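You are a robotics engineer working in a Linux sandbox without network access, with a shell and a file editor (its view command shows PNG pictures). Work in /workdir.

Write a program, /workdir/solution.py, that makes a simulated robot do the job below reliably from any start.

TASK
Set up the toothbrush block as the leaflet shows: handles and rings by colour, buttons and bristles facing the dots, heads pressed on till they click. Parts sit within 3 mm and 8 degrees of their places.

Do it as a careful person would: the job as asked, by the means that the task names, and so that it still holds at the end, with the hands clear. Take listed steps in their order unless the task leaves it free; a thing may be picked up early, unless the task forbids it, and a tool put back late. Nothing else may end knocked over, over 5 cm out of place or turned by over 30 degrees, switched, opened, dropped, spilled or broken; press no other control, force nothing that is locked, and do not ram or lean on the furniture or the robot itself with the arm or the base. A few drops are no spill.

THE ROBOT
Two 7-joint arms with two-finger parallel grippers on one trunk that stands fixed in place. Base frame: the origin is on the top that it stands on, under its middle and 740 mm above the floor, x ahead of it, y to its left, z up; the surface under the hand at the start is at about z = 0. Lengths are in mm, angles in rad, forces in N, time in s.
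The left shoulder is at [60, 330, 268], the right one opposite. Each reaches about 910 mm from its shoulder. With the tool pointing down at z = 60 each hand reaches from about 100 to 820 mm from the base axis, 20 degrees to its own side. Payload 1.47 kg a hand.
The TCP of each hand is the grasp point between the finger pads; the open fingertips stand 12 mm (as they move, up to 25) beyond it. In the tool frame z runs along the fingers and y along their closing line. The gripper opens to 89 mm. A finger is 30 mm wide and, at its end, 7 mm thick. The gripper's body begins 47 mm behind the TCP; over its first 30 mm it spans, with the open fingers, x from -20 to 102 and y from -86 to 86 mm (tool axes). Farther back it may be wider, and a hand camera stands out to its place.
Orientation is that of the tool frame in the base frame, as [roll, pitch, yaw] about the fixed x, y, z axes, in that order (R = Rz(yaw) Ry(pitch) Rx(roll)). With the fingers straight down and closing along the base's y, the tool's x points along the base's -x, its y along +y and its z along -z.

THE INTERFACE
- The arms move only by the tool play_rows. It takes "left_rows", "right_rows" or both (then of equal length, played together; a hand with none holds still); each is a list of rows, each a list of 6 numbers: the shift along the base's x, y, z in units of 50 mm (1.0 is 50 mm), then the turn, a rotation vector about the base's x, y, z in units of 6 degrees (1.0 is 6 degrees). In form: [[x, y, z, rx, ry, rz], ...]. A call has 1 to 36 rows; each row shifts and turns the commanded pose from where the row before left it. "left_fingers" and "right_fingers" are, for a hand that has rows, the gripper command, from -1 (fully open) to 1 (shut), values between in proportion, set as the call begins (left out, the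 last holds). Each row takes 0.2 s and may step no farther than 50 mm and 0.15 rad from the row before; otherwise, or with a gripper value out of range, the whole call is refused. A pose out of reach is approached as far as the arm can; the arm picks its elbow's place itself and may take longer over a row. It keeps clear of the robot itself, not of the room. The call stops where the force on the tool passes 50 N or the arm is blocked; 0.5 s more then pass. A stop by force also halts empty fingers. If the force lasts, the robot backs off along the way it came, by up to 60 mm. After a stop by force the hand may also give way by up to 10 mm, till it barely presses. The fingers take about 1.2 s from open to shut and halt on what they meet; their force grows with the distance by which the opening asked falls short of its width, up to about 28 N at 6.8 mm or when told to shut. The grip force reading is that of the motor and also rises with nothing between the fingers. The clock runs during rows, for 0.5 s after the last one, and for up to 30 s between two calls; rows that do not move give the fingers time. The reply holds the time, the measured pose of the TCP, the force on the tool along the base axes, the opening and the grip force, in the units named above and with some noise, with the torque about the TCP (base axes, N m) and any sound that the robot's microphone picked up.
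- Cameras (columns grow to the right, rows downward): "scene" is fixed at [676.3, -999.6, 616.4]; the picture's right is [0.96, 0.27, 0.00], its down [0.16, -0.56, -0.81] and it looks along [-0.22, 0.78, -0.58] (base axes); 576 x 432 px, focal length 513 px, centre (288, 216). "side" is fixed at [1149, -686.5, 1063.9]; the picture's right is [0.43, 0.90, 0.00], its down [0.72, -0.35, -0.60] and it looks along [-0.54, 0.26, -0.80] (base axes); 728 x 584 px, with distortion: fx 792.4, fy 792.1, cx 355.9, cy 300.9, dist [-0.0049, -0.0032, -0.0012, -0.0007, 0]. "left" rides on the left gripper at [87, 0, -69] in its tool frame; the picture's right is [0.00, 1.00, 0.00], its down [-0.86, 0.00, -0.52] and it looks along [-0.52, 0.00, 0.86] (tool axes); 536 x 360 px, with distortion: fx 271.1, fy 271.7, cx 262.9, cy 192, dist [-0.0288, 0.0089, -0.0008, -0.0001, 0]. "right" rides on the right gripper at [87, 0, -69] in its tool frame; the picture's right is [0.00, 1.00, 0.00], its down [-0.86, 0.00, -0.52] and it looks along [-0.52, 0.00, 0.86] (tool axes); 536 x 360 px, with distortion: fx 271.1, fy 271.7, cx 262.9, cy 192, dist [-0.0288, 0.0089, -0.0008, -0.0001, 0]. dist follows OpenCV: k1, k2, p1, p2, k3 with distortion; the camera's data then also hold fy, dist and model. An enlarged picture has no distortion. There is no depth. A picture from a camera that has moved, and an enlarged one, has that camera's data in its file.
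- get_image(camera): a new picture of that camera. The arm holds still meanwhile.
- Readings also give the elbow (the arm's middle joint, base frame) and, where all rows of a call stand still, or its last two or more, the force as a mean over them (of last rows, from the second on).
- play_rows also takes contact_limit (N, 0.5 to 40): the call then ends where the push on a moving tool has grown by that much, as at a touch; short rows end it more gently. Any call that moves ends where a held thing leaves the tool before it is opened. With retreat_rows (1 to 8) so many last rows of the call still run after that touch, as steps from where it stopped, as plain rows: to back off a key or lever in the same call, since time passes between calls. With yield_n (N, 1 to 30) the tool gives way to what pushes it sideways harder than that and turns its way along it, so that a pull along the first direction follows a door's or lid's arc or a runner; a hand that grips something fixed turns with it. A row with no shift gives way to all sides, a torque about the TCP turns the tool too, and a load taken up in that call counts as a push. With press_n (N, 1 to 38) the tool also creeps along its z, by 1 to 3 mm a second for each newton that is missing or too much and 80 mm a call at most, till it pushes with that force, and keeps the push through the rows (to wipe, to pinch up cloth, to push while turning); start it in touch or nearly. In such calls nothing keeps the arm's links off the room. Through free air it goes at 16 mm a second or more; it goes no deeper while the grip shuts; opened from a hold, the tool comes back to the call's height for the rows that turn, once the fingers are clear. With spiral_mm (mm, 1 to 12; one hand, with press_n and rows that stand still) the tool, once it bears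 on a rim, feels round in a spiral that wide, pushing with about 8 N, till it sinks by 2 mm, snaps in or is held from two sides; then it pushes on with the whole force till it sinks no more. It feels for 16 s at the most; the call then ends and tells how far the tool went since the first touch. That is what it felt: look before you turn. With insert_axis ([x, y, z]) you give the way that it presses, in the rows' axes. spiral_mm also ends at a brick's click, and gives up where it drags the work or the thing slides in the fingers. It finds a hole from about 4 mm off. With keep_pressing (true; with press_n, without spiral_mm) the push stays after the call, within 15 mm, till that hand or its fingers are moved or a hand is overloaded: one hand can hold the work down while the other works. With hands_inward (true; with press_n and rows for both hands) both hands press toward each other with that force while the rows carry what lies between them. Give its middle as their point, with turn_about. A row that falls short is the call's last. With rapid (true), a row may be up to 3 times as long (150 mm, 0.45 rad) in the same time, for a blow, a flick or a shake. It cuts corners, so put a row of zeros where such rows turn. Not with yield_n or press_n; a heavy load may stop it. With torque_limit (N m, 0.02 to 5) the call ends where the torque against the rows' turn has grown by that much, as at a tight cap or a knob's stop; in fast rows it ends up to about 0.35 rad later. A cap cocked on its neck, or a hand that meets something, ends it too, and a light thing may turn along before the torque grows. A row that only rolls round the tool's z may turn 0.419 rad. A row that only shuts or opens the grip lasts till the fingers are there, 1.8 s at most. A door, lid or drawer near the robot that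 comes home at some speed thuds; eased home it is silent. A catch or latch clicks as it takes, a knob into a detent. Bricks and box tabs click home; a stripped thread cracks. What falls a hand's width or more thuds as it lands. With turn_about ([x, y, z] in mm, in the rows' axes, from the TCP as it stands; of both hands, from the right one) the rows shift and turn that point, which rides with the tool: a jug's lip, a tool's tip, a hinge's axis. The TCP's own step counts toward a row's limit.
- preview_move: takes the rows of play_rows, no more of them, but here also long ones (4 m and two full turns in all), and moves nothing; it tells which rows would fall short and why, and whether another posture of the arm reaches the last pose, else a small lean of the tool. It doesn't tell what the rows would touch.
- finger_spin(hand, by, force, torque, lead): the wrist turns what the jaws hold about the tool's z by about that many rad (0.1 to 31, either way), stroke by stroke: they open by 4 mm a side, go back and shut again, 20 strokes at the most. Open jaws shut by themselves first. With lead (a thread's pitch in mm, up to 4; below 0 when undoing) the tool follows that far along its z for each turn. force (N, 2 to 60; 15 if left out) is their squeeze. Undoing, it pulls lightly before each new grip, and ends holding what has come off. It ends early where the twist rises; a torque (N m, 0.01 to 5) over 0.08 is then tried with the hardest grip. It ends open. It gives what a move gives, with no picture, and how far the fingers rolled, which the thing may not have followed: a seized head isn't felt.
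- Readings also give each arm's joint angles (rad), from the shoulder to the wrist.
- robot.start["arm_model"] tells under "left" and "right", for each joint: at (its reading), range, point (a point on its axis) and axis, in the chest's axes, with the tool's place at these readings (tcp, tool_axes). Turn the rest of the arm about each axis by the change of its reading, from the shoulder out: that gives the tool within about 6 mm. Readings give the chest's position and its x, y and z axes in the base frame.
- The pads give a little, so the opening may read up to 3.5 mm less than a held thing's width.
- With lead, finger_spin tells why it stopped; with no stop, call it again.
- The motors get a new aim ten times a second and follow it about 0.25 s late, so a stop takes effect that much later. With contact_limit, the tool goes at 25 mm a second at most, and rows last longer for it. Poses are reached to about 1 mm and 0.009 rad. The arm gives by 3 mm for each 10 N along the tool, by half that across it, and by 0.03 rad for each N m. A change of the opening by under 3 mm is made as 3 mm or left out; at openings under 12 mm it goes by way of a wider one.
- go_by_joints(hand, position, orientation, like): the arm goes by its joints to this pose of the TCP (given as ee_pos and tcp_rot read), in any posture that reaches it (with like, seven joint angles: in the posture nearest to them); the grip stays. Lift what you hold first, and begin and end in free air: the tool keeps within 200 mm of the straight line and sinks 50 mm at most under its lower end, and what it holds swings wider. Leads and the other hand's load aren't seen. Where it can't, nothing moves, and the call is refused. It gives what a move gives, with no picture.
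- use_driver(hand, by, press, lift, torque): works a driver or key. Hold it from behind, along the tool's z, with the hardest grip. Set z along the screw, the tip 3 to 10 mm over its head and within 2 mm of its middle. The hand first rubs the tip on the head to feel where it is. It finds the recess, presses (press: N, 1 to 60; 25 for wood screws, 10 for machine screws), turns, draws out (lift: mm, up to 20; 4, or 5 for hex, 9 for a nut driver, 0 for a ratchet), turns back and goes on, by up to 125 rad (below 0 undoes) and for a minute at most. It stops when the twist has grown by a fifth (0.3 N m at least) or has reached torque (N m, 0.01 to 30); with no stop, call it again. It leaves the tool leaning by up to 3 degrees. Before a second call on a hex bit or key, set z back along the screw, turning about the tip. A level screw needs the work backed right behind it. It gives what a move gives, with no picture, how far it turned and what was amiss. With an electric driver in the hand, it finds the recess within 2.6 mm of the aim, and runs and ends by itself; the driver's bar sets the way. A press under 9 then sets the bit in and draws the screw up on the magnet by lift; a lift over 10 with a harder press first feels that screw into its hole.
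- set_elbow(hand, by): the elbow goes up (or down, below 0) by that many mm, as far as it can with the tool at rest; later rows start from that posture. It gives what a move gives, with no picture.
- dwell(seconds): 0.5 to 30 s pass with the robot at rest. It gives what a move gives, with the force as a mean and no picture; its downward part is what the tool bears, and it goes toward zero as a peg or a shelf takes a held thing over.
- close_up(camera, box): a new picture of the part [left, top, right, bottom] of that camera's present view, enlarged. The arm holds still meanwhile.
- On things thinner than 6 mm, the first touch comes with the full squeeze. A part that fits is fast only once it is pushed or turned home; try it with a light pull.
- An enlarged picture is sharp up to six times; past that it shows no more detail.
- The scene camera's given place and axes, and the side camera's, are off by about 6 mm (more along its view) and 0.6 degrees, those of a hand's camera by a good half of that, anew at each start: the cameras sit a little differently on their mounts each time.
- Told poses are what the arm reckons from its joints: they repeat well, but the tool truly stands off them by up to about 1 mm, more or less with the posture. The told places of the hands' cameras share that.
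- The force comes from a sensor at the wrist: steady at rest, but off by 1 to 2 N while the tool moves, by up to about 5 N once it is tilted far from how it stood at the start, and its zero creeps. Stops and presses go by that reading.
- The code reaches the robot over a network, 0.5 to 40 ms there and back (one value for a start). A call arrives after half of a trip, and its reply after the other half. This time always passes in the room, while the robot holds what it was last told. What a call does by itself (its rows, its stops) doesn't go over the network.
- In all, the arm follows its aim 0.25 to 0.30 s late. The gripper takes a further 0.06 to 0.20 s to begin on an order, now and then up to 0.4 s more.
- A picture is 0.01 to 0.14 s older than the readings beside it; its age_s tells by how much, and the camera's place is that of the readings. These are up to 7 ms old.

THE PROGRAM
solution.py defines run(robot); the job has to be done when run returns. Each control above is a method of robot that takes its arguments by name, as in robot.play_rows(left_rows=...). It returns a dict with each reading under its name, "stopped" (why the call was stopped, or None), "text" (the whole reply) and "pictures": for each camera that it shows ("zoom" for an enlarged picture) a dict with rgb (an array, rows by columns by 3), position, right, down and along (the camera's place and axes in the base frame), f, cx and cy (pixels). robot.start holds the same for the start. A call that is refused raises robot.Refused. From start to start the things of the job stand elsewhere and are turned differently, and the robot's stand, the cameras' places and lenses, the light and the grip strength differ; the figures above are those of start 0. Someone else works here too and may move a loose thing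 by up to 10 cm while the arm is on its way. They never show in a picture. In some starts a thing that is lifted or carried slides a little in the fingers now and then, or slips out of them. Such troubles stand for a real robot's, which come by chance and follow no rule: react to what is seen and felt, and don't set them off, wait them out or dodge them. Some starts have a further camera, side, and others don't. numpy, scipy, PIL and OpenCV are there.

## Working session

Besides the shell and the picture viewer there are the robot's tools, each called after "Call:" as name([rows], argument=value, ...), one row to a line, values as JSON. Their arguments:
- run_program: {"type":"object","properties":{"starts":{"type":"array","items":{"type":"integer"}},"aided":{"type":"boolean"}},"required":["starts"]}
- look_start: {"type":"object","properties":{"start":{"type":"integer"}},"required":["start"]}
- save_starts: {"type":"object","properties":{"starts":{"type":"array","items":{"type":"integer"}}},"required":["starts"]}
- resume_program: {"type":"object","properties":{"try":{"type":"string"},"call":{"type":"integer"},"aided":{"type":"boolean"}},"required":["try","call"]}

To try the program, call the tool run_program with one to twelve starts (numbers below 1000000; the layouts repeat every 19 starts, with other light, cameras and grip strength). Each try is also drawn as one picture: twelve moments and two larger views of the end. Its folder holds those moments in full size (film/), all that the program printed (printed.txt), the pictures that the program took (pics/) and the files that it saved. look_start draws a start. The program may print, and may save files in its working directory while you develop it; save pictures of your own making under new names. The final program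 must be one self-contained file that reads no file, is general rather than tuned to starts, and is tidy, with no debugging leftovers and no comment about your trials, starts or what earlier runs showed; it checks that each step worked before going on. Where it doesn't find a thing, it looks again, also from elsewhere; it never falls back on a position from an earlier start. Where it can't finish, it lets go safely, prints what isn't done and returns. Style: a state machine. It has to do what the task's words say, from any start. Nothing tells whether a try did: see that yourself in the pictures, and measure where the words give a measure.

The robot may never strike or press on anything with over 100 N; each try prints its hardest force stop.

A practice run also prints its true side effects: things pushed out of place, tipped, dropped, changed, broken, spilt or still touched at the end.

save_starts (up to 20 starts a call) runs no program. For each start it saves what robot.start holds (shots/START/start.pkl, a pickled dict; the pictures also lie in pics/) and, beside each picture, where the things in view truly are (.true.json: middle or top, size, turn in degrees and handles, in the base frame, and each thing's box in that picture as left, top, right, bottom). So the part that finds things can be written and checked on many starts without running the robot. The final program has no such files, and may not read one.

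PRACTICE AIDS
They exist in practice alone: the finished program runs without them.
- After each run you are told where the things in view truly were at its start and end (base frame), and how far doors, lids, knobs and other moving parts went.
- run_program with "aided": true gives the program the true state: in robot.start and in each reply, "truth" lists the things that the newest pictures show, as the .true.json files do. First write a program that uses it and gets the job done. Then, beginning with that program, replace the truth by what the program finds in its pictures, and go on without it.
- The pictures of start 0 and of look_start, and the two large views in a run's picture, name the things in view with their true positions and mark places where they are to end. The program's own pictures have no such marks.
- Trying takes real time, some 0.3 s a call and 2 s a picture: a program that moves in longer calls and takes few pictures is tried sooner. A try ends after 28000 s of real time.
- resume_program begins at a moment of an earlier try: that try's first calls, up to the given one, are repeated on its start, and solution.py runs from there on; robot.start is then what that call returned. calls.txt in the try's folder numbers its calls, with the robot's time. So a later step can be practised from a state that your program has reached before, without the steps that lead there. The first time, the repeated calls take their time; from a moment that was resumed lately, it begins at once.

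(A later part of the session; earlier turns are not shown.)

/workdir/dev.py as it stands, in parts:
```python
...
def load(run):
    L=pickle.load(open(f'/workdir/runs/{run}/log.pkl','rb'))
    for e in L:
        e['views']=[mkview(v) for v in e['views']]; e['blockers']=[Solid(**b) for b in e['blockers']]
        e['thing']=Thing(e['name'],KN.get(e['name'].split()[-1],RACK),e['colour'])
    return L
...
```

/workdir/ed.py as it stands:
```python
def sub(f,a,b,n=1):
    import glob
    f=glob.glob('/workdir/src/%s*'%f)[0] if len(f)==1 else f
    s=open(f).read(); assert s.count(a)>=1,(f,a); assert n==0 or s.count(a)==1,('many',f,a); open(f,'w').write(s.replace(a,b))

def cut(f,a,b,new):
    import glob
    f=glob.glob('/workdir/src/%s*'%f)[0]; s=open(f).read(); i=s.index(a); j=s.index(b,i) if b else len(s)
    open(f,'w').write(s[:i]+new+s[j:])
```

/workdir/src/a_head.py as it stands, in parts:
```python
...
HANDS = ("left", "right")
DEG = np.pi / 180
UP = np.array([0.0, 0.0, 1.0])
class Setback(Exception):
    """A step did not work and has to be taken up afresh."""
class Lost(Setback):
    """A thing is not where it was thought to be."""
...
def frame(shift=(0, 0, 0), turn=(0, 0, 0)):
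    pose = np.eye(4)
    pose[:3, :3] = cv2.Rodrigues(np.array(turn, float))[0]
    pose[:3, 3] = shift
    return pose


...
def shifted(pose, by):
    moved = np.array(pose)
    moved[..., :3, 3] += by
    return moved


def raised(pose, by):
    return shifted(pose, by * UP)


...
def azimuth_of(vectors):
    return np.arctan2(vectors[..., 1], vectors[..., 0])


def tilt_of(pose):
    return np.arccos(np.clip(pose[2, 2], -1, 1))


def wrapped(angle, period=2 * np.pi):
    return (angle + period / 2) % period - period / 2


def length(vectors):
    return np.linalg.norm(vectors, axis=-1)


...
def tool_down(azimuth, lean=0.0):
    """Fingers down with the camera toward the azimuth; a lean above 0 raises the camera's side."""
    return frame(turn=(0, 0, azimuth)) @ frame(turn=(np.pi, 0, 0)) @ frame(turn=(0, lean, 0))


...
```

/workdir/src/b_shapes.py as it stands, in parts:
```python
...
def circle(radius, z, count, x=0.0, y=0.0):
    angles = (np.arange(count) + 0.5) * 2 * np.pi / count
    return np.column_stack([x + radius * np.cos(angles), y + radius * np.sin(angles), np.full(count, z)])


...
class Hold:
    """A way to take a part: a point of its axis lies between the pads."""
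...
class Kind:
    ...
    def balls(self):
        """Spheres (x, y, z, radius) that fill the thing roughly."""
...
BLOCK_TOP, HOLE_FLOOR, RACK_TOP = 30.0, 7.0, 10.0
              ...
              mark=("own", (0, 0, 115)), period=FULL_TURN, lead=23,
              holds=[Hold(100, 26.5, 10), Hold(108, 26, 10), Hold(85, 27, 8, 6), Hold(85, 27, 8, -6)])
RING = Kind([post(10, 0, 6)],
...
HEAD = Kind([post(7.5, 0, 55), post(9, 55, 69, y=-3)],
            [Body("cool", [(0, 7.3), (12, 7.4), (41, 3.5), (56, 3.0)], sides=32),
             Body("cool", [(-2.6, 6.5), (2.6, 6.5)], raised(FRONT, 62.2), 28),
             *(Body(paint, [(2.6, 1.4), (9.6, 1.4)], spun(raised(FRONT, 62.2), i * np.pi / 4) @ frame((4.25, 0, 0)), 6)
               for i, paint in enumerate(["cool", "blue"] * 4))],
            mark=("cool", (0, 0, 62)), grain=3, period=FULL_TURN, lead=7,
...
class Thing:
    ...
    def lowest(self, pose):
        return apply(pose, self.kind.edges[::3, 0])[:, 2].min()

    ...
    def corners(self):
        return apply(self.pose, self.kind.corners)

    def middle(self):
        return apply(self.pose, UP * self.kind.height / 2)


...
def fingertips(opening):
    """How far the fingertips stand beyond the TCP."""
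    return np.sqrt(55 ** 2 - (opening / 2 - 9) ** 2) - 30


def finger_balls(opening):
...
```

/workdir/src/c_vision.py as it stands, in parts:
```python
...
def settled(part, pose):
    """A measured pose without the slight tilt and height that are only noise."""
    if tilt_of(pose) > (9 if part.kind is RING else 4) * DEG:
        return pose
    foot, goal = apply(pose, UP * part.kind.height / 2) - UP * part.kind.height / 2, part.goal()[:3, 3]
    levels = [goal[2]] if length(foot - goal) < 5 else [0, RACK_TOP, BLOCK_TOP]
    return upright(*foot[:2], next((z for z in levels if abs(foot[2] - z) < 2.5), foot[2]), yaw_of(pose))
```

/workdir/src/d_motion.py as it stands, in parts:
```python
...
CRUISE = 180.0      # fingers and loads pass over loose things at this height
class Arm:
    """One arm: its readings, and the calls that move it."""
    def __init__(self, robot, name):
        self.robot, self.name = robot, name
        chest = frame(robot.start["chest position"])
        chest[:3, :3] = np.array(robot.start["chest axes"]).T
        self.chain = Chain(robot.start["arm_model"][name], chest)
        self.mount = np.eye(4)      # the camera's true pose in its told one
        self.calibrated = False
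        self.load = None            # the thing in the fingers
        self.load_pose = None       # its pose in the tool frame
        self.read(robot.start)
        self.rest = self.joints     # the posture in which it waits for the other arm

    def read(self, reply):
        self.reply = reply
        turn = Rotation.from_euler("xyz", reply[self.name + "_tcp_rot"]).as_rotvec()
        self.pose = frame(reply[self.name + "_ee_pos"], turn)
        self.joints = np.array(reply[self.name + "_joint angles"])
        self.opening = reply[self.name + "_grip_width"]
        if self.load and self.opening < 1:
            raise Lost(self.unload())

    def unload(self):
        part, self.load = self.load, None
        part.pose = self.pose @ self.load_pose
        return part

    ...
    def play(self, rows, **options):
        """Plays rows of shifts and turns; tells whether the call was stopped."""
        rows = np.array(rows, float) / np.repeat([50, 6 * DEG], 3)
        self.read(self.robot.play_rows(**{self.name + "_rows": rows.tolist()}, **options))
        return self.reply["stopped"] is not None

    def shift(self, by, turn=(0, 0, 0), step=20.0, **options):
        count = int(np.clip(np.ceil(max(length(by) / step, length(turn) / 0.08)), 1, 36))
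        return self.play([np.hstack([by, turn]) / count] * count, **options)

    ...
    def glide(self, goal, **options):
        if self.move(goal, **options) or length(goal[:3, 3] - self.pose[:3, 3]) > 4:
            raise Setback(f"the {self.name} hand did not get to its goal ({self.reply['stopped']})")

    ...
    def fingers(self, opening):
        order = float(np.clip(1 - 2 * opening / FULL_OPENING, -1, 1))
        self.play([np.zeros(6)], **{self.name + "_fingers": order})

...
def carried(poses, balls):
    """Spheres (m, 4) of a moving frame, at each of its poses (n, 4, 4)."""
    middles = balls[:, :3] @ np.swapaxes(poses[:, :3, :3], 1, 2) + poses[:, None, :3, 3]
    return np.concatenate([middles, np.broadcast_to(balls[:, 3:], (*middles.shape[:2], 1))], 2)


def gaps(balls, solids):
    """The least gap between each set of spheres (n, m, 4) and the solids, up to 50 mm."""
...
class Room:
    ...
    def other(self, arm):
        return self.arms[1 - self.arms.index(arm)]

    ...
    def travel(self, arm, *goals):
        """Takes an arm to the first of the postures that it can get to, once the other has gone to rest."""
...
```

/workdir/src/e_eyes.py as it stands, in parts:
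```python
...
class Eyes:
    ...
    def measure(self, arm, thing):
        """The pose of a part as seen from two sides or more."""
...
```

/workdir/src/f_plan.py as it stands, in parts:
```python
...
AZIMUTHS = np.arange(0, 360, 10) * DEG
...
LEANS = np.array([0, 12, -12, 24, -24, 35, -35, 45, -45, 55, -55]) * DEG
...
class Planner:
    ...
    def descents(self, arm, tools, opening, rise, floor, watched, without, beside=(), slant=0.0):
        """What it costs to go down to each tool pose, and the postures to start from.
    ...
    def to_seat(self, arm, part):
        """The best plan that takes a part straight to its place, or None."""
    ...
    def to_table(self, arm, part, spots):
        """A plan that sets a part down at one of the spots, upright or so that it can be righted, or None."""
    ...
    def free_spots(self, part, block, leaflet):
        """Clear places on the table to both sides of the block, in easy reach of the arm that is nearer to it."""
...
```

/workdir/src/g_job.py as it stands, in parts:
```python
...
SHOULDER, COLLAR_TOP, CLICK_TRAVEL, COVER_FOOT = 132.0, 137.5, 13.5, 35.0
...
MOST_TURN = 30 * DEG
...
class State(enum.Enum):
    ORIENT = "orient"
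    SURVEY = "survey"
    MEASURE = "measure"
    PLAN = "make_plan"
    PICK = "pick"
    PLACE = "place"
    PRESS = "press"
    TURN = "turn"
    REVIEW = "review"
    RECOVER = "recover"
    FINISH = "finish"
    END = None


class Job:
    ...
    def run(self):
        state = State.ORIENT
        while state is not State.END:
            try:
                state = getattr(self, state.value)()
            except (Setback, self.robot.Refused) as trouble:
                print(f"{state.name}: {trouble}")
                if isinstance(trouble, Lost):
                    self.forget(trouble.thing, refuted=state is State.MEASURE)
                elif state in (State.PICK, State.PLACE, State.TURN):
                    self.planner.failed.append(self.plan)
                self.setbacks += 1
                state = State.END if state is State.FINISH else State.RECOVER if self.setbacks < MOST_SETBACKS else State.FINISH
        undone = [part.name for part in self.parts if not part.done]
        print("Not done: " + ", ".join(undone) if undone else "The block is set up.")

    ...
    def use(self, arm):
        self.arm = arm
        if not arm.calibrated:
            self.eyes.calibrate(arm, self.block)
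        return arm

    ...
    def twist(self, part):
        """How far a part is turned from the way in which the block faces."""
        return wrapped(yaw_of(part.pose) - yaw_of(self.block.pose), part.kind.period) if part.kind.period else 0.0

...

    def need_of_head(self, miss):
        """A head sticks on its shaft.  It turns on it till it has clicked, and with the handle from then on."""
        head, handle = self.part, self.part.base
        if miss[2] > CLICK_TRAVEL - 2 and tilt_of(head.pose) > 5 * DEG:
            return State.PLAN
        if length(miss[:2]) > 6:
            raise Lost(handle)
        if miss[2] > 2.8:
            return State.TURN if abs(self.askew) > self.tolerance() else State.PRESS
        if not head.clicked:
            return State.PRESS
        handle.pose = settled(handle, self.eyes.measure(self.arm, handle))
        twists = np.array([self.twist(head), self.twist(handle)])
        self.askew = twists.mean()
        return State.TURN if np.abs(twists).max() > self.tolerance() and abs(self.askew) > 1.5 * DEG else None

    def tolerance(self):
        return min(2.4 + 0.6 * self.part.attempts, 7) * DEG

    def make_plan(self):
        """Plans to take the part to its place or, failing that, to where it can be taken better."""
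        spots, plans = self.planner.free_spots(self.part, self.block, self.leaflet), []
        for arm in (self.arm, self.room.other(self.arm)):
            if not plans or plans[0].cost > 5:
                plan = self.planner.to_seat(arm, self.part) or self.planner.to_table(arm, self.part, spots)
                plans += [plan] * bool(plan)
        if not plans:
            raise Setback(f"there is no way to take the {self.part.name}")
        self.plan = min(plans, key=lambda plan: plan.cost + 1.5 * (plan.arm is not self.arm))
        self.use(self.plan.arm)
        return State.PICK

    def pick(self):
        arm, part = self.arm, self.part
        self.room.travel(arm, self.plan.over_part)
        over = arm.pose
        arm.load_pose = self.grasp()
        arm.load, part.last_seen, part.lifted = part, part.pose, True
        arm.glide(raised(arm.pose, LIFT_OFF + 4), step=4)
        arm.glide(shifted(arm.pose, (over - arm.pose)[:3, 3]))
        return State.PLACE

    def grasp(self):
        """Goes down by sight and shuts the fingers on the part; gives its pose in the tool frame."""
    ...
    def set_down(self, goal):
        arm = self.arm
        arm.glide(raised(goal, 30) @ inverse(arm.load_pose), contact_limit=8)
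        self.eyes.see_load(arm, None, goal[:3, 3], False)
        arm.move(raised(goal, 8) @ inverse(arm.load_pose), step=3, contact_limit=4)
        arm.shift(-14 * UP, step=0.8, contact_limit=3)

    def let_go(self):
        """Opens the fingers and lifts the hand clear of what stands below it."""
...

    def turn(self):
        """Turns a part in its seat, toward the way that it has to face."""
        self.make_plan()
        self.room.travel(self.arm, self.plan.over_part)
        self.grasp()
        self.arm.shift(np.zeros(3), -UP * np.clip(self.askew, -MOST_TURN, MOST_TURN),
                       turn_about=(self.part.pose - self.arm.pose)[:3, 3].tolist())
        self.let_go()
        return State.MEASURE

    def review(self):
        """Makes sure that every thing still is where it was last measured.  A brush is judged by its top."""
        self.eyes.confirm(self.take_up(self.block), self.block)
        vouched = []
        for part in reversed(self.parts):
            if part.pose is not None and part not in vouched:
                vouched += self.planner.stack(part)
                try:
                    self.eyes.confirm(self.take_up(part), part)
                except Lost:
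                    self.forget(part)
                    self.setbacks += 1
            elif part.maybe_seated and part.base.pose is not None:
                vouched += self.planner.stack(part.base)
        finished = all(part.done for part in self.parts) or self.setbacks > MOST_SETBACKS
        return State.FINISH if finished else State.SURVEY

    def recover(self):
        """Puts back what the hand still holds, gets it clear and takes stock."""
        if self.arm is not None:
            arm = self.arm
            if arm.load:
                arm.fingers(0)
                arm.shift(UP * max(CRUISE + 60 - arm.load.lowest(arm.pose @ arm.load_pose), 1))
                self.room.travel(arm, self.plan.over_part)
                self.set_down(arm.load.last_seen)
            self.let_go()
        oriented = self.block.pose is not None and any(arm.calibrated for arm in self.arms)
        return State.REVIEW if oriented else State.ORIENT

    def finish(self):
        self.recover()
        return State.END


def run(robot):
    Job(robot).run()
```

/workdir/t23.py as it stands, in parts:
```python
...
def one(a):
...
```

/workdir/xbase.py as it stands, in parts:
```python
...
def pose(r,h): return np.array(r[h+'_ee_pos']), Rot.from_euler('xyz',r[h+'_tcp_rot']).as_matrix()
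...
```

View /workdir/runs/030_start48/film.png

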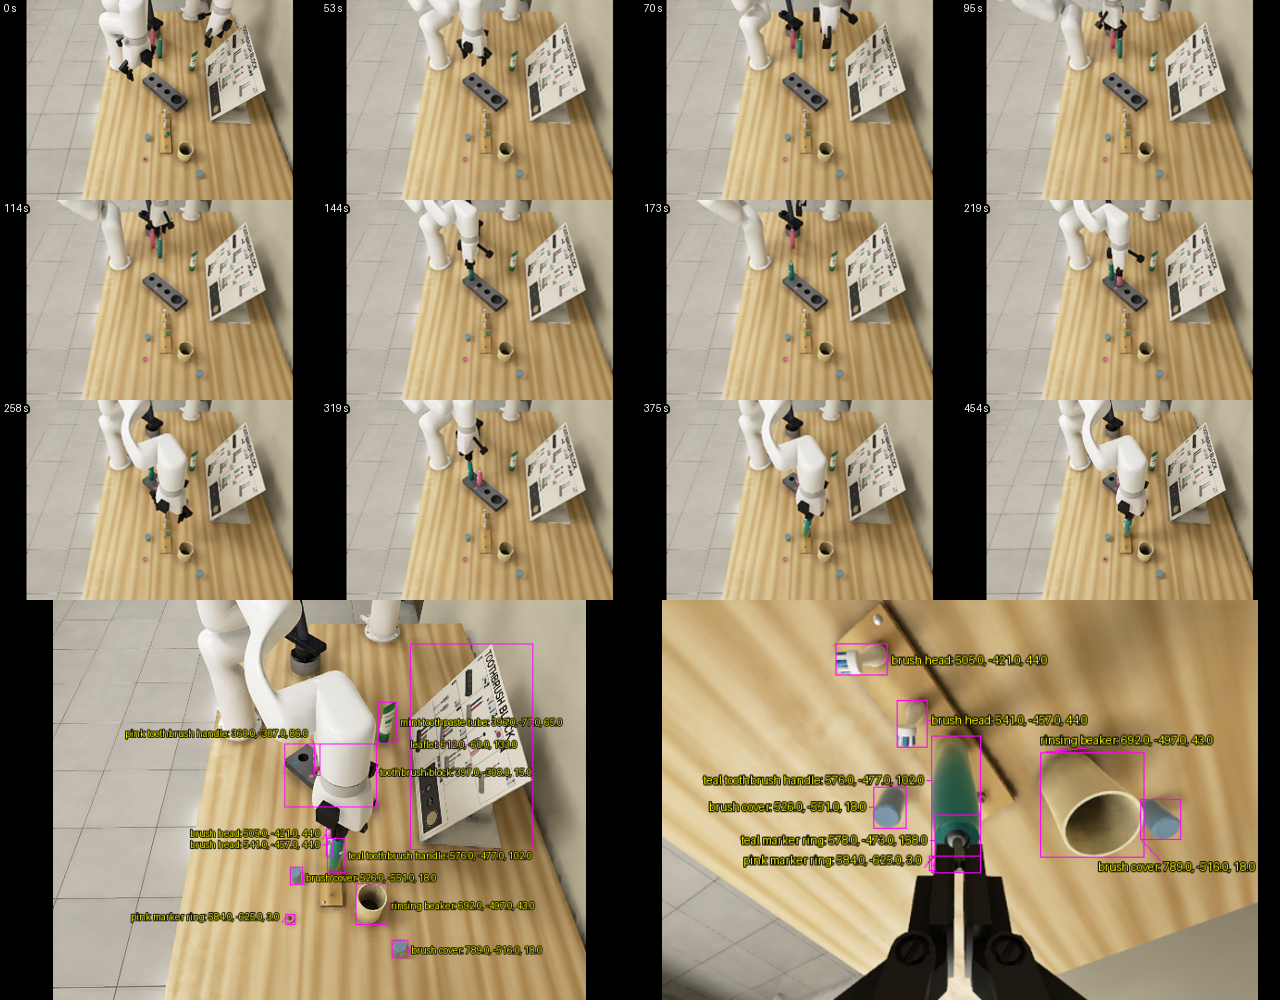

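```bash
cd /workdir && n=$(grep -n "MAKE_PLAN pink brush.s head" runs/030_start47/printed.txt | head -1 | cut -d: -f1); cut -c1-200 runs/030_start47/printed.txt | sed -n "$((n-4)),$((n+66))p"
```

```text
  seat [ 0.4 -0.7 -0. ] y-0.4/0.7 State.MEASURE
MEASURE teal brush's head #310 688s
  [89] #312 measure pink head 1 p0.90 s0.82 sh1.00 d 1.0 0.5 -0.0 err -0.0 0.1 0.3 y-0.4 t0.5/0
  [90] #314 measure pink head 2 p0.74 s0.79 sh1.00 d 0.0 0.0 0.2 err -0.1 0.1 0.5 y-1.2 t0.6/0
MAKE_PLAN pink brush's head #314 701s
  plan left 1.6 (9, 15, 5, 0, None, 20) lean 0 [ 1.1 -0.7  0.   2.7  0.   1.2  2. ] [ 0.4 -0.5  0.   2.5  0.   1.1 -1.1] 
PICK pink brush's head #314 702s
  [91] #317 touch_up pink head 1 p0.87 s0.80 sh1.00 d -0.4 -0.0 0.0 err -0.4 0.1 0.3 y-1.2 t0.0/0
  [92] #319 touch_up pink head 1 p0.87 s0.78 sh1.00 d 0.0 -0.7 0.0 err -0.4 -0.6 0.3 y-1.2 t0.0/0
    #326 grasp  [179.8, 95.1, 37.2] F [0.7, -0.6, 0.1] w 14.8  
PLACE pink brush's head #328 720s
  [93] #333 see_held pink head 2 p0.39 s0.75 sh0.23 d 0.2 -0.1 2.3 err -0.1 -0.0 -0.3 y-17.2 t0.4/0
  [94] #333 see_load pink ring 2 p0.69 s0.66 sh1.00 d -0.5 0.3 0.0 err -0.0 -0.0 0.0 y0.0 t0.0/0
  [95] #336 see_held pink head 2 p0.38 s0.73 sh0.23 d 0.2 -0.1 -0.5 err -0.3 0.6 -0.1 y-17.2 t0.5/0
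  [96] #336 see_load pink ring 2 p0.66 s0.65 sh0.91 d 0.0 -0.1 0.0 err 0.0 -0.2 0.0 y0.0 t0.0/0
    #337 insert {'contact_limit': 4} [352.4, 200.1, 182.7] F [0.7, -0.6, -1.2] w 13.7 stopped in row 15 (left hand): TOUCH 
    #338 stick_on {'contact_limit': 18} [353.4, 200.2, 177.4] F [0.5, 0.0, 4.6] w 13.7  
MEASURE pink brush's head #342 752s
  [97] #344 measure pink head 1 p0.37 s0.83 sh1.00 d -0.3 -0.3 0.0 err -0.2 0.2 0.3 y-0.2 t0.9/0
  [98] #346 measure pink head 2 p0.61 s0.79 sh1.00 d -0.1 -0.2 0.7 err -0.5 -0.1 1.0 y-0.2 t0.8/0
  seat [-0.2 -0.8  8.2] y17.2/0.1 State.TURN
TURN pink brush's head #346 762s
MAKE_PLAN pink brush's head #346 762s
  plan left 0.9 (9, 15, 5, 0, None, 20) lean 0 [ 0.4 -0.5  0.   2.5  0.   1.1  1.1] [ 0.4 -0.5  0.   2.5  0.   1.1  0.8] 
  [99] #350 touch_up pink head 1 p0.62 s0.57 sh1.00 d -0.0 0.6 0.0 err -0.6 0.5 1.0 y-0.2 t0.0/0
  [100] #352 touch_up pink head 1 p0.51 s0.62 sh1.00 d 0.1 -0.7 0.0 err -0.5 -0.1 1.0 y-0.2 t0.0/0
    #356 grasp  [353.1, 200.0, 181.3] F [0.9, -0.7, -0.1] w 14.4  
MEASURE pink brush's head #361 782s
  [101] #363 measure pink head 1 p0.68 s0.86 sh1.00 d 0.7 0.0 -0.0 err -0.2 -0.1 1.0 y-0.7 t0.7/0
  [102] #366 measure pink head 2 p0.52 s0.85 sh1.00 d -0.1 -0.2 -0.4 err -0.3 -0.3 0.6 y0.3 t0.7/0
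  seat [ 0.  -1.   7.7] y0.7/0.1 State.PRESS
PRESS pink brush's head #366 794s
  [103] #369 touch_up pink head 1 p0.43 s0.60 sh1.00 d -0.6 -0.3 0.0 err -0.9 -0.6 0.6 y0.3 t0.0/0
    #372 press {'contact_limit': 3} [352.9, 199.9, 174.2] F [0.8, -0.6, 0.6] w 44.1 stopped in row 15 (left hand): TOUCH 
    #373 g {'press_n': 12} [355.4, 199.6, 171.6] F [0.2, -0.6, 11.4] w 44.1  
    #377 press {'contact_limit': 3} [353.2, 199.3, 171.8] F [0.7, -0.6, 0.9] w 44.1 stopped in row 4 (left hand): TOUCH 
    #378 g {'press_n': 20} [357.3, 197.5, 166.3] F [0.1, -0.1, 19.3] w 44.1  {'heard': 'snap'}
    #379 g {'press_n': 15} [355.8, 198.3, 166.3] F [0.2, -0.6, 14.3] w 44.1  
MEASURE pink brush's head #389 833s
  [104] #391 measure pink head 1 p0.41 s0.82 sh1.00 d 0.8 -0.0 0.0 err -0.6 -0.5 -0.1 y3.6 t0.9/0
  [105] #394 measure pink head 2 p0.39 s0.86 sh1.00 d 0.0 0.1 0.3 err -0.5 -0.2 0.2 y-0.5 t1.0/0
  [106] #398 measure pink handle 1 p1.00 s0.80 sh0.58 d 3.0 -2.0 0.0 err 0.5 -1.0 0.0 y2.0 t1.4/0
  [107] #400 measure pink handle 2 p0.97 s0.81 sh0.61 d -1.6 1.1 1.0 err 0.4 -0.6 1.0 y0.4 t0.3/0
  seat [-0.6  0.4  0. ] y-0.1/-17.2 State.TURN
TURN pink brush's head #400 856s
MAKE_PLAN pink brush's head #400 856s
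  plan left 0.9 (9, 15, 5, 0, None, 20) lean 0 [ 0.4 -0.5  0.   2.5  0.   1.1  1. ] [ 0.4 -0.5  0.   2.5  0.   1.1  0.7] 
  [108] #403 touch_up pink head 1 p0.76 s0.57 sh1.00 d -0.6 -0.0 0.0 err -1.1 -0.2 -0.2 y-0.5 t0.0/0
  [109] #405 touch_up pink head 1 p0.70 s0.57 sh1.00 d -0.3 -0.3 0.0 err -1.5 -0.5 -0.2 y-0.5 t0.0/0
    #409 grasp  [351.6, 200.2, 172.3] F [0.8, -0.9, 0.3] w 13.7  
MEASURE pink brush's head #414 875s
  [110] #416 measure pink head 1 p0.56 s0.83 sh1.00 d 1.5 1.1 0.0 err -0.4 -0.9 -0.1 y-0.2 t1.1/0
  [111] #420 measure pink head 2 p0.64 s0.79 sh1.00 d 0.2 0.2 0.7 err -0.1 -0.6 0.5 y-0.2 t1.1/0
  [112] #423 measure pink handle 1 p1.00 s0.85 sh0.57 d 0.9 -0.9 0.0 err 0.5 -0.9 0.0 y-0.3 t1.3/0
  [113] #425 measure pink handle 2 p0.93 s0.85 sh0.60 d -0.8 1.7 0.9 err 0.8 -0.5 1.0 y-1.1 t0.3/0
  seat [-0.2  0.8  0. ] y9.2/-7.5 State.MEASURE
MEASURE pink brush's head #425 899s
  [114] #428 measure teal cover 1 p0.99 s0.88 sh1.00 d 0.5 0.4 0.0 err -0.1 -0.4 0.0 y-0.0 t0.4/0
  [115] #430 measure teal cover 2 p0.99 s0.87 sh1.00 d 0.2 0.0 0.0 err -0.0 -0.4 0.0 y0.0 t0.2/0
MAKE_PLAN teal brush's cover #430 907s
  plan left 0.8 (22, 27, 9, 0, None, 9) lean 0 [ 1.  -0.4  0.   2.5  0.   1.1 -0.1] [ 0.6 -0.6  0.   2.4  0.   1.3 -0. ] 
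PICK teal brush's cover #430 908s
  [116] #433 touch_up teal cover 1 p0.80 s0.96 sh1.00 d -0.1 -0.1 0.0 err -0.2 -0.5 0.0 y0.0 t0.0/0
  [117] #435 touch_up teal cover 1 p0.93 s0.90 sh1.00 d 0.0 0.1 0.0 err -0.1 -0.4 0.0 y0.0 t0.0/0
    #440 grasp  [247.4, 39.0, 37.0] F [0.7, -0.8, 0.1] w 26.8  
PLACE teal brush's cover #442 923s
  [118] #446 see_held teal cover 2 p0.99 s0.93 sh1.00 d 0.0 0.1 0.6 err 0.1 -0.6 1.1 y-0.0 t0.3/0
  [119] #446 see_load teal head 2 p0.66 s0.74 sh0.98 d -0.4 0.5 0.0 err -0.3 -0.3 -0.2 y-1.8 t0.0/0
  [120] #449 see_held teal cover 2 p1.00 s0.89 sh1.00 d -0.2 -0.3 -0.2 err 0.0 0.2 0.0 y-0.0 t0.2/0
  [121] #449 see_load teal head 2 p0.67 s0.82 sh0.59 d -0.0 -0.0 0.0 err -0.4 -0.3 -0.2 y-1.8 t0.0/0
    #450 insert {'contact_limit': 4} [316.0, 150.0, 217.5] F [0.5, -1.0, 0.1] w 26.8 stopped in row 34 (left hand): TOUCH 
```

```bash
cd /workdir && cat x_exp.py; cat build.sh; cat ed.py; sed -n '352,362p' runs/030_start47/calls.txt | cut -c1-200
```

```text
def run(robot):
    arm=min((Arm(robot,n) for n in HANDS),key=lambda a:a.opening)
    def tr(tag):
        T=robot.get_image(camera=arm.name)['truth']
        p=arm.pose[:3,3]
        print(tag,p.round(1),arm.opening,arm.reply[arm.name+'_wrist_force'],[(t['name'].split()[-1],t['centre'],t['yaw'],t['tilt']) for t in T if t['name'].endswith(('head','handle')) and length(np.array(t['centre'][:2])-p[:2])<25])
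    tr('start'); p0=arm.pose
    if p0[2,3]<100:
        for k in range(3):
            arm.fingers(0); tr('closed')
            arm.shift(24*UP,step=4); tr('lifted')
            arm.shift(100*UP); tr('high')
            arm.shift(-100*UP); arm.shift(-24*UP,step=4,contact_limit=4); tr('back')
            arm.fingers(35); tr('open')
    else:
        arm.fingers(35); tr('open')
        arm.shift(90*UP); tr('up'); robot.dwell(seconds=20); tr('later')
        arm.move(p0); arm.fingers(0); tr('regrip')
        arm.shift(np.zeros(3),20*DEG*UP); tr('turned')
        arm.shift(15*UP,step=3); tr('lifted')
        arm.shift(-15*UP,step=1,contact_limit=4); tr('down')
        for k in range(5):
            arm.shift(-1.5*UP,step=.5,contact_limit=10); tr('deeper')
            arm.shift(np.zeros(3),10*DEG*UP*(-1)**k); tr('turned')
cd /workdir; cat src/[a-y]_*.py $1 > solution.py; python3 -c "import solution"
def sub(f,a,b,n=1):
    import glob
    f=glob.glob('/workdir/src/%s*'%f)[0] if len(f)==1 else f
    s=open(f).read(); assert s.count(a)>=1,(f,a); assert n==0 or s.count(a)==1,('many',f,a); open(f,'w').write(s.replace(a,b))

def cut(f,a,b,new):
    import glob
    f=glob.glob('/workdir/src/%s*'%f)[0]; s=open(f).read(); i=s.index(a); j=s.index(b,i) if b else len(s)
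    open(f,'w').write(s[:i]+new+s[j:])
352 640.7 s close_up
353 641.6 s play_rows
354 646.8 s play_rows
355 648.8 s play_rows
356 650.1 s play_rows
357 651.5 s play_rows
358 652.7 s play_rows
359 654.7 s play_rows
360 656.0 s play_rows
361 657.6 s play_rows
362 659.6 s go_by_joints
```

```bash
cd /workdir && cp -r src src_030 && cat > x_exp.py <<'EOF'

def run(robot):
    arm=min((Arm(robot,n) for n in HANDS),key=lambda a:a.opening)
    def tr(tag):
        h=arm.reply.get('heard','')
        T=robot.get_image(camera=arm.name)['truth']
        p=arm.pose[:3,3]
        print(tag,p.round(1),'%.1f'%(azimuth_of(arm.pose[:3,0])/DEG),arm.opening,arm.reply[arm.name+'_wrist_force'],h,[(t['name'].split()[-1],t['centre'][2],t['yaw']) for t in T if t['name'].endswith(('head','handle')) and length(np.array(t['centre'][:2])-p[:2])<25])
    tr('start'); Z=np.zeros(3)
    arm.shift(Z,-10*DEG*UP); tr('plain -10')
    arm.shift(Z,10*DEG*UP); tr('plain +10')
    arm.shift(-8*UP,step=.8,contact_limit=7); tr('down7')
    arm.shift(Z,-15*DEG*UP); tr('loaded -15')
    arm.shift(Z,10*DEG*UP); tr('loaded +10')
    arm.play(np.zeros((5,6)),press_n=8); tr('press8')
    arm.shift(Z,-15*DEG*UP,press_n=8); tr('press8 -15')
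    arm.shift(Z,10*DEG*UP,press_n=8); tr('press8 +10')
    arm.shift(Z,-15*DEG*UP,press_n=4); tr('press4 -15')
    arm.shift(Z,15*DEG*UP,press_n=4); tr('press4 +15')
    arm.shift(1*UP); tr('up')
    arm.shift(Z,-10*DEG*UP); tr('plain -10')
    arm.shift(Z,10*DEG*UP); tr('plain +10')
    arm.play(np.zeros((8,6)),press_n=22); tr('press22')
    arm.shift(Z,-15*DEG*UP,press_n=12); tr('press12 -15')
    arm.shift(Z,15*DEG*UP,press_n=22); tr('press22 +15')
EOF
sh build.sh x_exp.py
```

```text
(no output)
```

Call:
resume_program(try="030_start47", call=356, aided=true)

```text
start 47: the program ran to its end; ended at 673 s after 33 calls; force stops 0; side effects: ts head1 is still touched; picture: runs/031_start47/film.png
truly, at the start (base frame, mm): toothbrush block middle [375.0, 230.0, 15.0], turned 54.0 degrees; teal toothbrush handle middle [529.0, 337.0, 79.0], turned -73.0 degrees; teal marker ring middle [100.0, 176.0, 3.0], turned 20.0 degrees; brush cover middle [248.0, 39.0, 18.0], turned 9.0 degrees; pink toothbrush handle middle [587.0, 290.0, 79.0], turned -180.0 degrees; pink marker ring middle [175.0, -58.0, 3.0], turned 104.0 degrees; brush cover middle [34.0, 141.0, 18.0], turned 110.0 degrees; rinsing beaker middle [243.0, -134.0, 43.0], turned -6.0 degrees; mint toothpaste tube middle [687.0, 354.0, 65.0], turned 71.0 degrees; brush head middle [180.0, 96.0, 44.0], turned -165.0 degrees; brush head middle [144.0, 60.0, 44.0], turned -100.0 degrees; leaflet middle [629.0, 35.0, 133.0], turned -141.0 degrees
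truly, at the end (base frame, mm): toothbrush block middle [375.0, 230.0, 15.0], turned 54.0 degrees; teal toothbrush handle middle [317.0, 150.0, 86.0], turned 54.0 degrees; teal marker ring middle [316.0, 151.0, 142.0], turned 26.0 degrees; brush cover middle [248.0, 39.0, 18.0], turned 9.0 degrees; pink toothbrush handle middle [356.0, 200.0, 86.0], turned 46.0 degrees; pink marker ring middle [358.0, 199.0, 142.0], turned 158.0 degrees; brush cover middle [34.0, 141.0, 18.0], turned 110.0 degrees; rinsing beaker middle [243.0, -134.0, 43.0], turned -6.0 degrees; mint toothpaste tube middle [687.0, 354.0, 65.0], turned 71.0 degrees; brush head middle [359.0, 199.0, 179.0], turned 56.0 degrees; brush head middle [317.0, 150.0, 179.0], turned 55.0 degrees; leaflet middle [629.0, 35.0, 133.0], turned -141.0 degrees
start [353.1 200.1 181.3] 40.7 14.4 [0.9, -0.7, -0.1]  [('handle', 86.0, 54.0), ('head', 186.0, 71.0)]
plain -10 [353.3 200.3 181.3] 30.7 14.4 [1.1, -0.5, -0.1]  [('handle', 86.0, 44.0), ('head', 186.0, 61.0)]
plain +10 [353.3 200.3 181.3] 40.8 14.4 [0.9, -0.9, 0.1]  [('handle', 86.0, 54.0), ('head', 186.0, 71.0)]
down7 [353.6 200.6 180. ] 40.7 14.4 [0.6, -1.0, -0.1]  [('handle', 86.0, 54.0), ('head', 185.0, 71.0)]
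loaded -15 [353.4 200.2 180. ] 25.7 14.4 [1.0, -0.4, -0.4]  [('handle', 86.0, 40.0), ('head', 185.0, 56.0)]
loaded +10 [353.3 199.8 180.2] 35.6 14.4 [0.7, -0.7, -0.1]  [('handle', 86.0, 49.0), ('head', 185.0, 66.0)]
press8 [355.3 199.4 179.8] 35.6 14.4 [0.1, -0.3, 8.2]  [('handle', 86.0, 49.0), ('head', 185.0, 66.0)]
press8 -15 [354.4 199.7 179.1] 21.0 14.4 [0.0, -0.8, 8.3]  [('handle', 86.0, 48.0), ('head', 184.0, 51.0)]
press8 +10 [354.7 199.4 178.8] 30.8 14.4 [-0.1, -0.4, 8.4]  [('handle', 86.0, 49.0), ('head', 184.0, 61.0)]
press4 -15 [353.9 200.1 178.7] 15.8 14.4 [1.2, -0.3, 3.0]  [('handle', 86.0, 41.0), ('head', 184.0, 46.0)]
press4 +15 [354.2 199.9 178.6] 30.8 14.4 [0.3, -0.7, 3.7]  [('handle', 86.0, 49.0), ('head', 184.0, 61.0)]
up [353.5 199.6 178.6] 30.8 14.4 [0.6, -0.5, 2.4]  [('handle', 86.0, 49.0), ('head', 184.0, 61.0)]
plain -10 [353.9 200.  178.6] 20.8 14.4 [0.7, -0.1, 2.7]  [('handle', 86.0, 40.0), ('head', 184.0, 51.0)]
plain +10 [353.1 199.9 178.6] 30.8 14.4 [0.3, -0.6, 3.0]  [('handle', 86.0, 48.0), ('head', 184.0, 61.0)]
press22 [357.5 198.3 173.5] 30.9 14.1 [-0.9, 0.4, 21.7] snap [('handle', 86.0, 47.0), ('head', 179.0, 58.0)]
press12 -15 [355.4 199.2 173.5] 15.9 14.1 [0.7, 0.6, 12.5]  [('handle', 86.0, 41.0), ('head', 179.0, 43.0)]
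press22 +15 [357.9 199.3 173.2] 30.7 14.1 [-0.5, 0.6, 21.9]  [('handle', 86.0, 46.0), ('head', 179.0, 56.0)]
```

```bash
cd /workdir && python3 - <<'EOF'
from ed import *
sub('d','''        self.load_pose = None       # its pose in the tool frame
''','''        self.load_pose = None       # its pose in the tool frame
        self.load_width = 0.0       # the opening at which it was taken
''')
sub('d','''        if self.load and self.opening < 1:
            raise Lost(self.unload())
''','''        if self.load and self.opening < max(self.load_width - 8, 1):
            raise Lost(self.unload())

    def take(self, part, load_pose):
        self.load, self.load_pose, self.load_width = part, load_pose, self.opening
        part.last_seen, part.lifted = part.pose, True
''')
sub('g','''        arm.load_pose = self.grasp()
        arm.load, part.last_seen, part.lifted = part, part.pose, True
''','''        arm.take(part, self.grasp())
''')
cut('g','    def need_of_head(self, miss):','    def tolerance(self):','''    def need_of_head(self, miss):
        """A head is lined up with its handle before it is pressed home; from then on the two turn as one."""
        head, handle = self.part, self.part.base
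        if miss[2] > CLICK_TRAVEL - 2 and tilt_of(head.pose) > 5 * DEG:
            return State.PLAN
        if length(miss[:2]) > 6:
            raise Lost(handle)
        if head.attempts > 1:
            handle.pose = settled(handle, self.eyes.measure(self.arm, handle))
        head.clicked = head.clicked and miss[2] < 2.8
        twists = np.array([self.twist(head), self.twist(handle)])
        if not head.clicked:
            self.askew = wrapped(twists[0] - twists[1])
            return State.TURN if abs(self.askew) > self.tolerance() else State.PRESS
        self.askew = twists.mean()
        return State.TURN if np.abs(twists).max() > self.tolerance() and abs(self.askew) > 1.5 * DEG else None

''')
cut('g','    def turn(self):','    def review(self):','''    def turn(self):
        """Turns a part in its seat.  A head that has not clicked is borne down on, so that its handle stays put."""
        self.make_plan()
        arm, part = self.arm, self.part
        self.room.travel(arm, self.plan.over_part)
        self.grasp()
        bearing = {"press_n": 9} if part.kind is HEAD and not part.clicked else {}
        axis = (part.pose - arm.pose)[:3, 3].tolist()
        if bearing:
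            arm.play(np.zeros((6, 6)), **bearing)
        arm.shift(np.zeros(3), -UP * np.clip(self.askew, -MOST_TURN, MOST_TURN), turn_about=axis, **bearing)
        self.let_go()
        return State.MEASURE

    def drag(self):
        """Draws a low part out into the open, with the tips of the shut fingers on its top."""
        arm, part = self.arm, self.part
        tool, over, way = self.planner.to_drag(arm, part)
        self.room.travel(arm, over)
        arm.fingers(0)
        arm.glide(raised(tool, 8), contact_limit=5)
        arm.shift(-14 * UP, step=0.6, contact_limit=3)
        arm.shift(-1.5 * UP)
        arm.shift(way, step=2, contact_limit=12)
        arm.shift(10 * UP, step=2)
        part.pose, part.lifted = shifted(part.pose, 0.75 * way), True
        self.let_go()
        return State.MEASURE

''')
sub('g','''    TURN = "turn"
''','''    TURN = "turn"
    DRAG = "drag"
''')
cut('g','    def make_plan(self):','    def pick(self):','''    def make_plan(self):
        return State.PICK if self.choose_plan() else State.DRAG

    def choose_plan(self):
        """Plans to take the part to its place or, failing that, to where it can be taken better."""
        spots, plans = self.planner.free_spots(self.part, self.block, self.leaflet), []
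        for arm in (self.arm, self.room.other(self.arm)):
            if not plans or plans[0].cost > 5:
                plan = self.planner.to_seat(arm, self.part) or self.planner.to_table(arm, self.part, spots)
                plans += [plan] * bool(plan)
        if plans:
            self.plan = min(plans, key=lambda plan: plan.cost + 1.5 * (plan.arm is not self.arm))
            self.use(self.plan.arm)
        elif self.part.corners()[:, 2].max() > 2 * BLOCK_TOP + 5:
            raise Setback(f"there is no way to take the {self.part.name}")
        return bool(plans)

''')
sub('g','''        self.make_plan()
        arm, part = self.arm, self.part''','''        self.choose_plan()
        arm, part = self.arm, self.part''')
cut('g','    def recover(self):','    def finish(self):','''    def recover(self):
        """Puts back what the hand still holds, gets it clear and takes stock."""
        if self.arm is not None:
            if self.arm.load:
                self.put_back()
            self.let_go()
        oriented = self.block.pose is not None and any(arm.calibrated for arm in self.arms)
        return State.REVIEW if oriented else State.ORIENT

    def put_back(self):
        """Sets the held part down where it was taken or, failing that, straight below the hand."""
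        arm = self.arm
        try:
            arm.fingers(0)
            arm.shift(UP * max(CRUISE + 60 - arm.load.lowest(arm.pose @ arm.load_pose), 1))
            self.room.travel(arm, self.plan.over_part)
            self.set_down(arm.load.last_seen)
        except Setback:
            if not arm.load:
                raise
            arm.shift(-UP * arm.load.lowest(arm.pose @ arm.load_pose), step=5, contact_limit=4)

''')
sub('b','''Hold(85, 27, 8, 6), Hold(85, 27, 8, -6)])''','''Hold(85, 27, 8, 6), Hold(85, 27, 8, -6),
                     Hold(62, 27, 8), Hold(42, 27, 8)])''')
s=open('src/f_plan.py').read()
s+='''
    def to_drag(self, arm, part):
        """The tool's pose with its shut fingers on a low part, the posture over it, and the way into the open."""
        ways, solids = circle(20, 0, 16), self.room.solids(arm, [part])
        room = [gaps(carried(np.array([shifted(part.pose, share * way) for way in ways]), part.kind.balls()), solids)
                for share in (0.3, 1, 2)]
        way = ways[np.sum(room, 0).argmax()]
        top = part.middle() + UP * (part.middle()[2] - part.lowest(part.pose))
        choices = [(azimuth, lean, offset) for azimuth in AZIMUTHS for lean in LEANS[:9]
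                   for offset in ([14 * np.sign(lean)] if lean else (0, 8, -8))]
        tools = np.array([shifted(tool_down(azimuth, lean), top) @ frame((offset, 0, -fingertips(0)))
                          for azimuth, lean, offset in choices])
        costs, postures = self.descents(arm, tools, 0, CRUISE, 0, part.corners(), [part])
        costs += [4 * abs(lean) + 2 * abs(np.sin(azimuth - azimuth_of(way))) for azimuth, lean, _ in choices]
        if not np.isfinite(costs).any():
            raise Setback(f"there is no way to get at the {part.name}")
        return tools[costs.argmin()], postures[costs.argmin()], way
'''
open('src/f_plan.py','w').write(s)
EOF
python3 - <<'EOF'
exec(open('/workdir/dev.py').read())
for lean in (0.4,-0.4):
    T=tool_down(0,lean)@frame((14*np.sign(lean),0,-fingertips(0)))
    b=carried(T[None],finger_balls(0))[0]; print(lean,(b[:,2]-b[:,3]).min())
EOF
cat t23.py; cat dg.py
```

```text
0.4 0.3078409924730714
-0.4 0.3078409924730714
from sim import *
import multiprocessing as mp
def one(a):
    n,idx,k,where=a; rng=np.random.default_rng(n*100+idx*10+k); job=setup(n)
    for p in job.parts[:idx]: p.pose=p.goal(); p.done=True
    part=job.parts[idx]; home=part.pose[:3,3]*(1,1,0); F=fallen(part.kind); sol=[s for t in job.room.things if t is not part for s in t.solids()]+POLE+[a.column() for a in job.arms]
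    while True:
        c=home+rng.random()*(part.goal()[:3,3]*(1,1,0)-home)+rng.normal(0,40,3)*(1,1,0)
        part.pose=shifted(F[rng.integers(len(F))] if where=='lie' else F[-1],c); b=carried(part.pose[None],part.kind.balls())
        if gaps(b,sol)[0]>3: break
    t=time.time(); P=part.pose
    try: o=do(job,part)
    except Setback as e: o='FAIL %s'%e
    return '%d %d %d %s az%.0f gap%.0f: %s %ds'%(n,idx,k,part.name.split()[-1],azimuth_of(P[:3,2])/DEG,gaps(b,sol)[0],o[:90],time.time()-t)
if __name__=='__main__':
    A=[(n,i,k,sys.argv[4] if len(sys.argv)>4 else 'lie') for i in eval(sys.argv[1]) for n in eval(sys.argv[2]) for k in range(int(sys.argv[3]))]
    with mp.Pool(2) as p:
        for o in p.imap(one,A): print(o,flush=True)
import sys,re,glob
for r in sorted(sum((glob.glob('runs/'+a) for a in sys.argv[1:] if a[0]!='-'),[])):
    print('==',r); out=[]; last=None; sets=0
    for l in open(r+'/printed.txt'):
        l=l.rstrip().replace("brush's ",'')
        m=re.search(r'\] #\d+ (\w+) (.*?) (\d) p(\S+) s(\S+) sh(\S+) d (\S+) (\S+) (\S+) (err (\S+) (\S+) (\S+) y(\S+))?',l)
        if m:
            if m[1]=='spot_parts' or '-f' not in sys.argv: continue
            bad=float(m[4])+float(m[5])<1.0 or (m[10] and (m[1]!='measure' or m[3]!='1') and max(abs(float(m[i])) for i in(11,12,13))>1.5) or (m[1] in('see_load','touch_up') and max(abs(float(m[i])) for i in(7,8,9))>2)
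            if bad: out.append('\n  '+l.strip()+'\n')
        elif l.startswith('MAKE_PLAN'): w=l.split(); out.append('| '+''.join(x[:2] for x in w[1:-2])+w[-2])
        elif l.startswith('  plan'): w=l.split(); out.append(w[1][0].upper()+w[2]+'/'+re.search(r'lean (\S+)',l)[1]+('RELAY' if 'RELAY' in l else ''))
        elif l.startswith('  seat'): out.append(re.sub(r' +',' ',l[7:]).replace('State.MEASURE','').replace('State.',''))
        elif 'heard' in l: out.append(re.search(r"'heard': '(.*?)'",l)[1]+(re.search(r"press_n': (\d+)",l) or ' @')[1])
        elif re.match(r'[A-Z]+:|Not done|The block|\w+Error',l):
            sets+=1
            if sets<8 or not l.split()[0].isupper(): out.append('\n  !'+l[:170]+'\n')
        if sets>=8 and out and not out[-1].startswith('\n  !'): out.pop()
    print(re.sub(r'\n *\n','\n',' '.join(out)).rstrip())
```

```bash
cd /workdir && python3 - <<'EOF'
from ed import *
sub('g','''        part.pose, part.lifted = shifted(part.pose, 0.75 * way), True
''','''        part.pose, part.lifted, self.plan = shifted(part.pose, 0.75 * way), True, None
''')
sub('g','elif state in (State.PICK, State.PLACE, State.TURN):','elif self.plan and state in (State.PICK, State.PLACE, State.TURN):')
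EOF
cat sim.py; ls shots | head -30 | tr '\n' ' '
```

```text
from dev import *
import types,traceback
class Fake:
    class Refused(Exception): pass
    def __init__(s,n): s.start=start(n)
def setj(arm,j): arm.joints=np.array(j); arm.pose=arm.chain.forward(j)[0][0]
def swing(self,j): setj(self,j); LEGS[0]+=1
LEGS=[0]; Arm.swing=swing
def setup(n,cal0=True):
    job=Job(Fake(n)); T=max((truth(n),truth((n+19)%38)),key=len); used=[]
    for th in [job.block,job.leaflet,*job.parts]:
        key=th.name.split()[-1]
        c=[t for t in T if t['name'].endswith(key) and t not in used and (key not in('handle','ring') or t['name'].startswith(th.colour))]
        if not c: print(n,'missing',th.name); continue
        t=c[0]; used.append(t); th.pose=tthing(t).pose
        if key=='leaflet': th.pose[2,3]=0
        elif key!='block': th.pose=settled(th,th.pose)
    if n%19==7: job.parts[3].pose=np.load('ring7.npy')
    a,b=[h.pose[:3,3] for h in job.heads]
    G=[upright(*p[:2],0,azimuth_of(q-p)) for p,q in((a,b),(b,a))]
    job.rack.pose=min(G,key=lambda P:abs(wrapped(yaw_of(P)-yaw_of(job.leaflet.pose))))
    for arm in job.arms:
        setj(arm,arm.chain.solve(raised(arm.pose,350-arm.pose[2,3])[None])[0][0])
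    job.room.fence(job.leaflet); job.room.choose_rests()
    def cal(arm,block):
        vs=[]
        for _ in range(4): job.eyes.face(arm,block,vs,elevation=68*DEG); vs.append(eye(arm))
        arm.calibrated=True
    job.eyes.calibrate=cal
    if cal0: job.take_up(job.block)
    return job
def eye(arm): return types.SimpleNamespace(eye=(arm.pose@LENS)[:3,3])
def look(job,part):
    job.eyes.face(job.arm,part); v=eye(job.arm); s=[]
    s.append(in_sight(job.arm.pose[None],part.corners(),job.room.solids(job.arm,[part]),89).mean())
    job.eyes.face(job.arm,part,[v]); w=eye(job.arm)
    s.append(in_sight(job.arm.pose[None],part.corners(),job.room.solids(job.arm,[part]),89).mean())
    ang=np.arccos(unit(v.eye-part.middle())@unit(w.eye-part.middle()))/DEG
    return '' if min(s)>.45 and ang>30 else '(look %.1f %.0f)'%(min(s),ang)
def lift(job,arm):
    tops=[CRUISE]+[p.corners()[:,2].max()+25 for p in job.parts if p.pose is not None]
    rise=max(tops)+6-carried(arm.pose[None],finger_balls(arm.opening))[0][:,2].min()
    setj(arm,arm.chain.solve(raised(arm.pose,max(rise,0))[None],arm.joints)[0][0]); arm.opening=89
def do(job,part):
    out=''
    for k in range(5):
        job.part=part; job.take_up(part,part.base); out+=look(job,part)
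        job.make_plan(); p=job.plan; arm=p.arm
        out+='%s%d/%.0f/%.1f'%(arm.name[0].upper(),[h is p.hold for h in part.kind.holds].index(True),180-tilt_of(p.grip)/DEG,p.cost)
        job.room.travel(arm,p.over_part); arm.opening=p.hold.width; arm.load,arm.load_pose=part,inverse(p.grip)
        job.room.travel(arm,p.over_goal); arm.load=None; part.pose=p.goal
        setj(arm,arm.chain.solve((p.goal@p.grip)[None],arm.joints)[0][0]); arm.opening=p.hold.opening; lift(job,arm)
        if p.base: break
        out+='>'
    else: raise Setback('endless '+out)
    out+=look(job,part)
    if part.kind is HEAD:
        home,over=job.planner.to_press(arm,part); job.room.travel(arm,over); part.pose=part.base.pose@part.seat
    part.done=True
    return out
if __name__=='__main__':
    for n in map(int,sys.argv[1:]):
        t=time.time(); job=setup(n); o=[]
        for part in job.parts:
            if part.pose is None: part.pose=part.base.pose@part.seat; continue
            try: o.append(do(job,part))
            except Setback as e:
                o.append('FAIL[%s: %s @%s]'%(part.name,e,'/'.join(f.name for f in traceback.extract_tb(e.__traceback__)[2:-1])))
                part.pose=part.base.pose@part.seat; part.done=True
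                for a in job.arms: a.load=None; a.opening=89; setj(a,a.rest)
        print(n,' '.join(o),'%ds'%(time.time()-t),flush=True)
def names(job,arm,now=True):
    o=job.room.other(arm)
    return [('pole%d'%i,s) for i,s in enumerate(POLE)]+[('col',arm.column())]+[('other%d'%i,s) for i,s in enumerate(o.solids(o.joints if now else o.rest))]+[(t.name,s) for t in job.room.things if t is not arm.load for s in t.solids()]
def why(job,arm,goal):
    self=job.room
    print(arm.name,arm.joints.round(2),goal.round(2),arm.pose[:3,3].round(),arm.chain.forward(goal)[0][0,:3,3].round())
    line=np.linspace(arm.joints,goal,9); h=self.hand_balls(arm)
    print(' wall',self.clearance(arm,line,h,[]).round())
    for n,s in names(job,arm)+[('floor',box((-2000,2000),(-2000,2000),(-100,160)))]:
        c=self.clearance(arm,line,h,[s])
        if (c<self.clearance(arm,line,h,[])).any() and c.min()<20: print(' ',n,c.round())
0 1 10 11 12 13 14 15 16 17 18 19 2 20 21 22 23 24 25 26 27 28 29 3 30 31 32 33 34 35 
```

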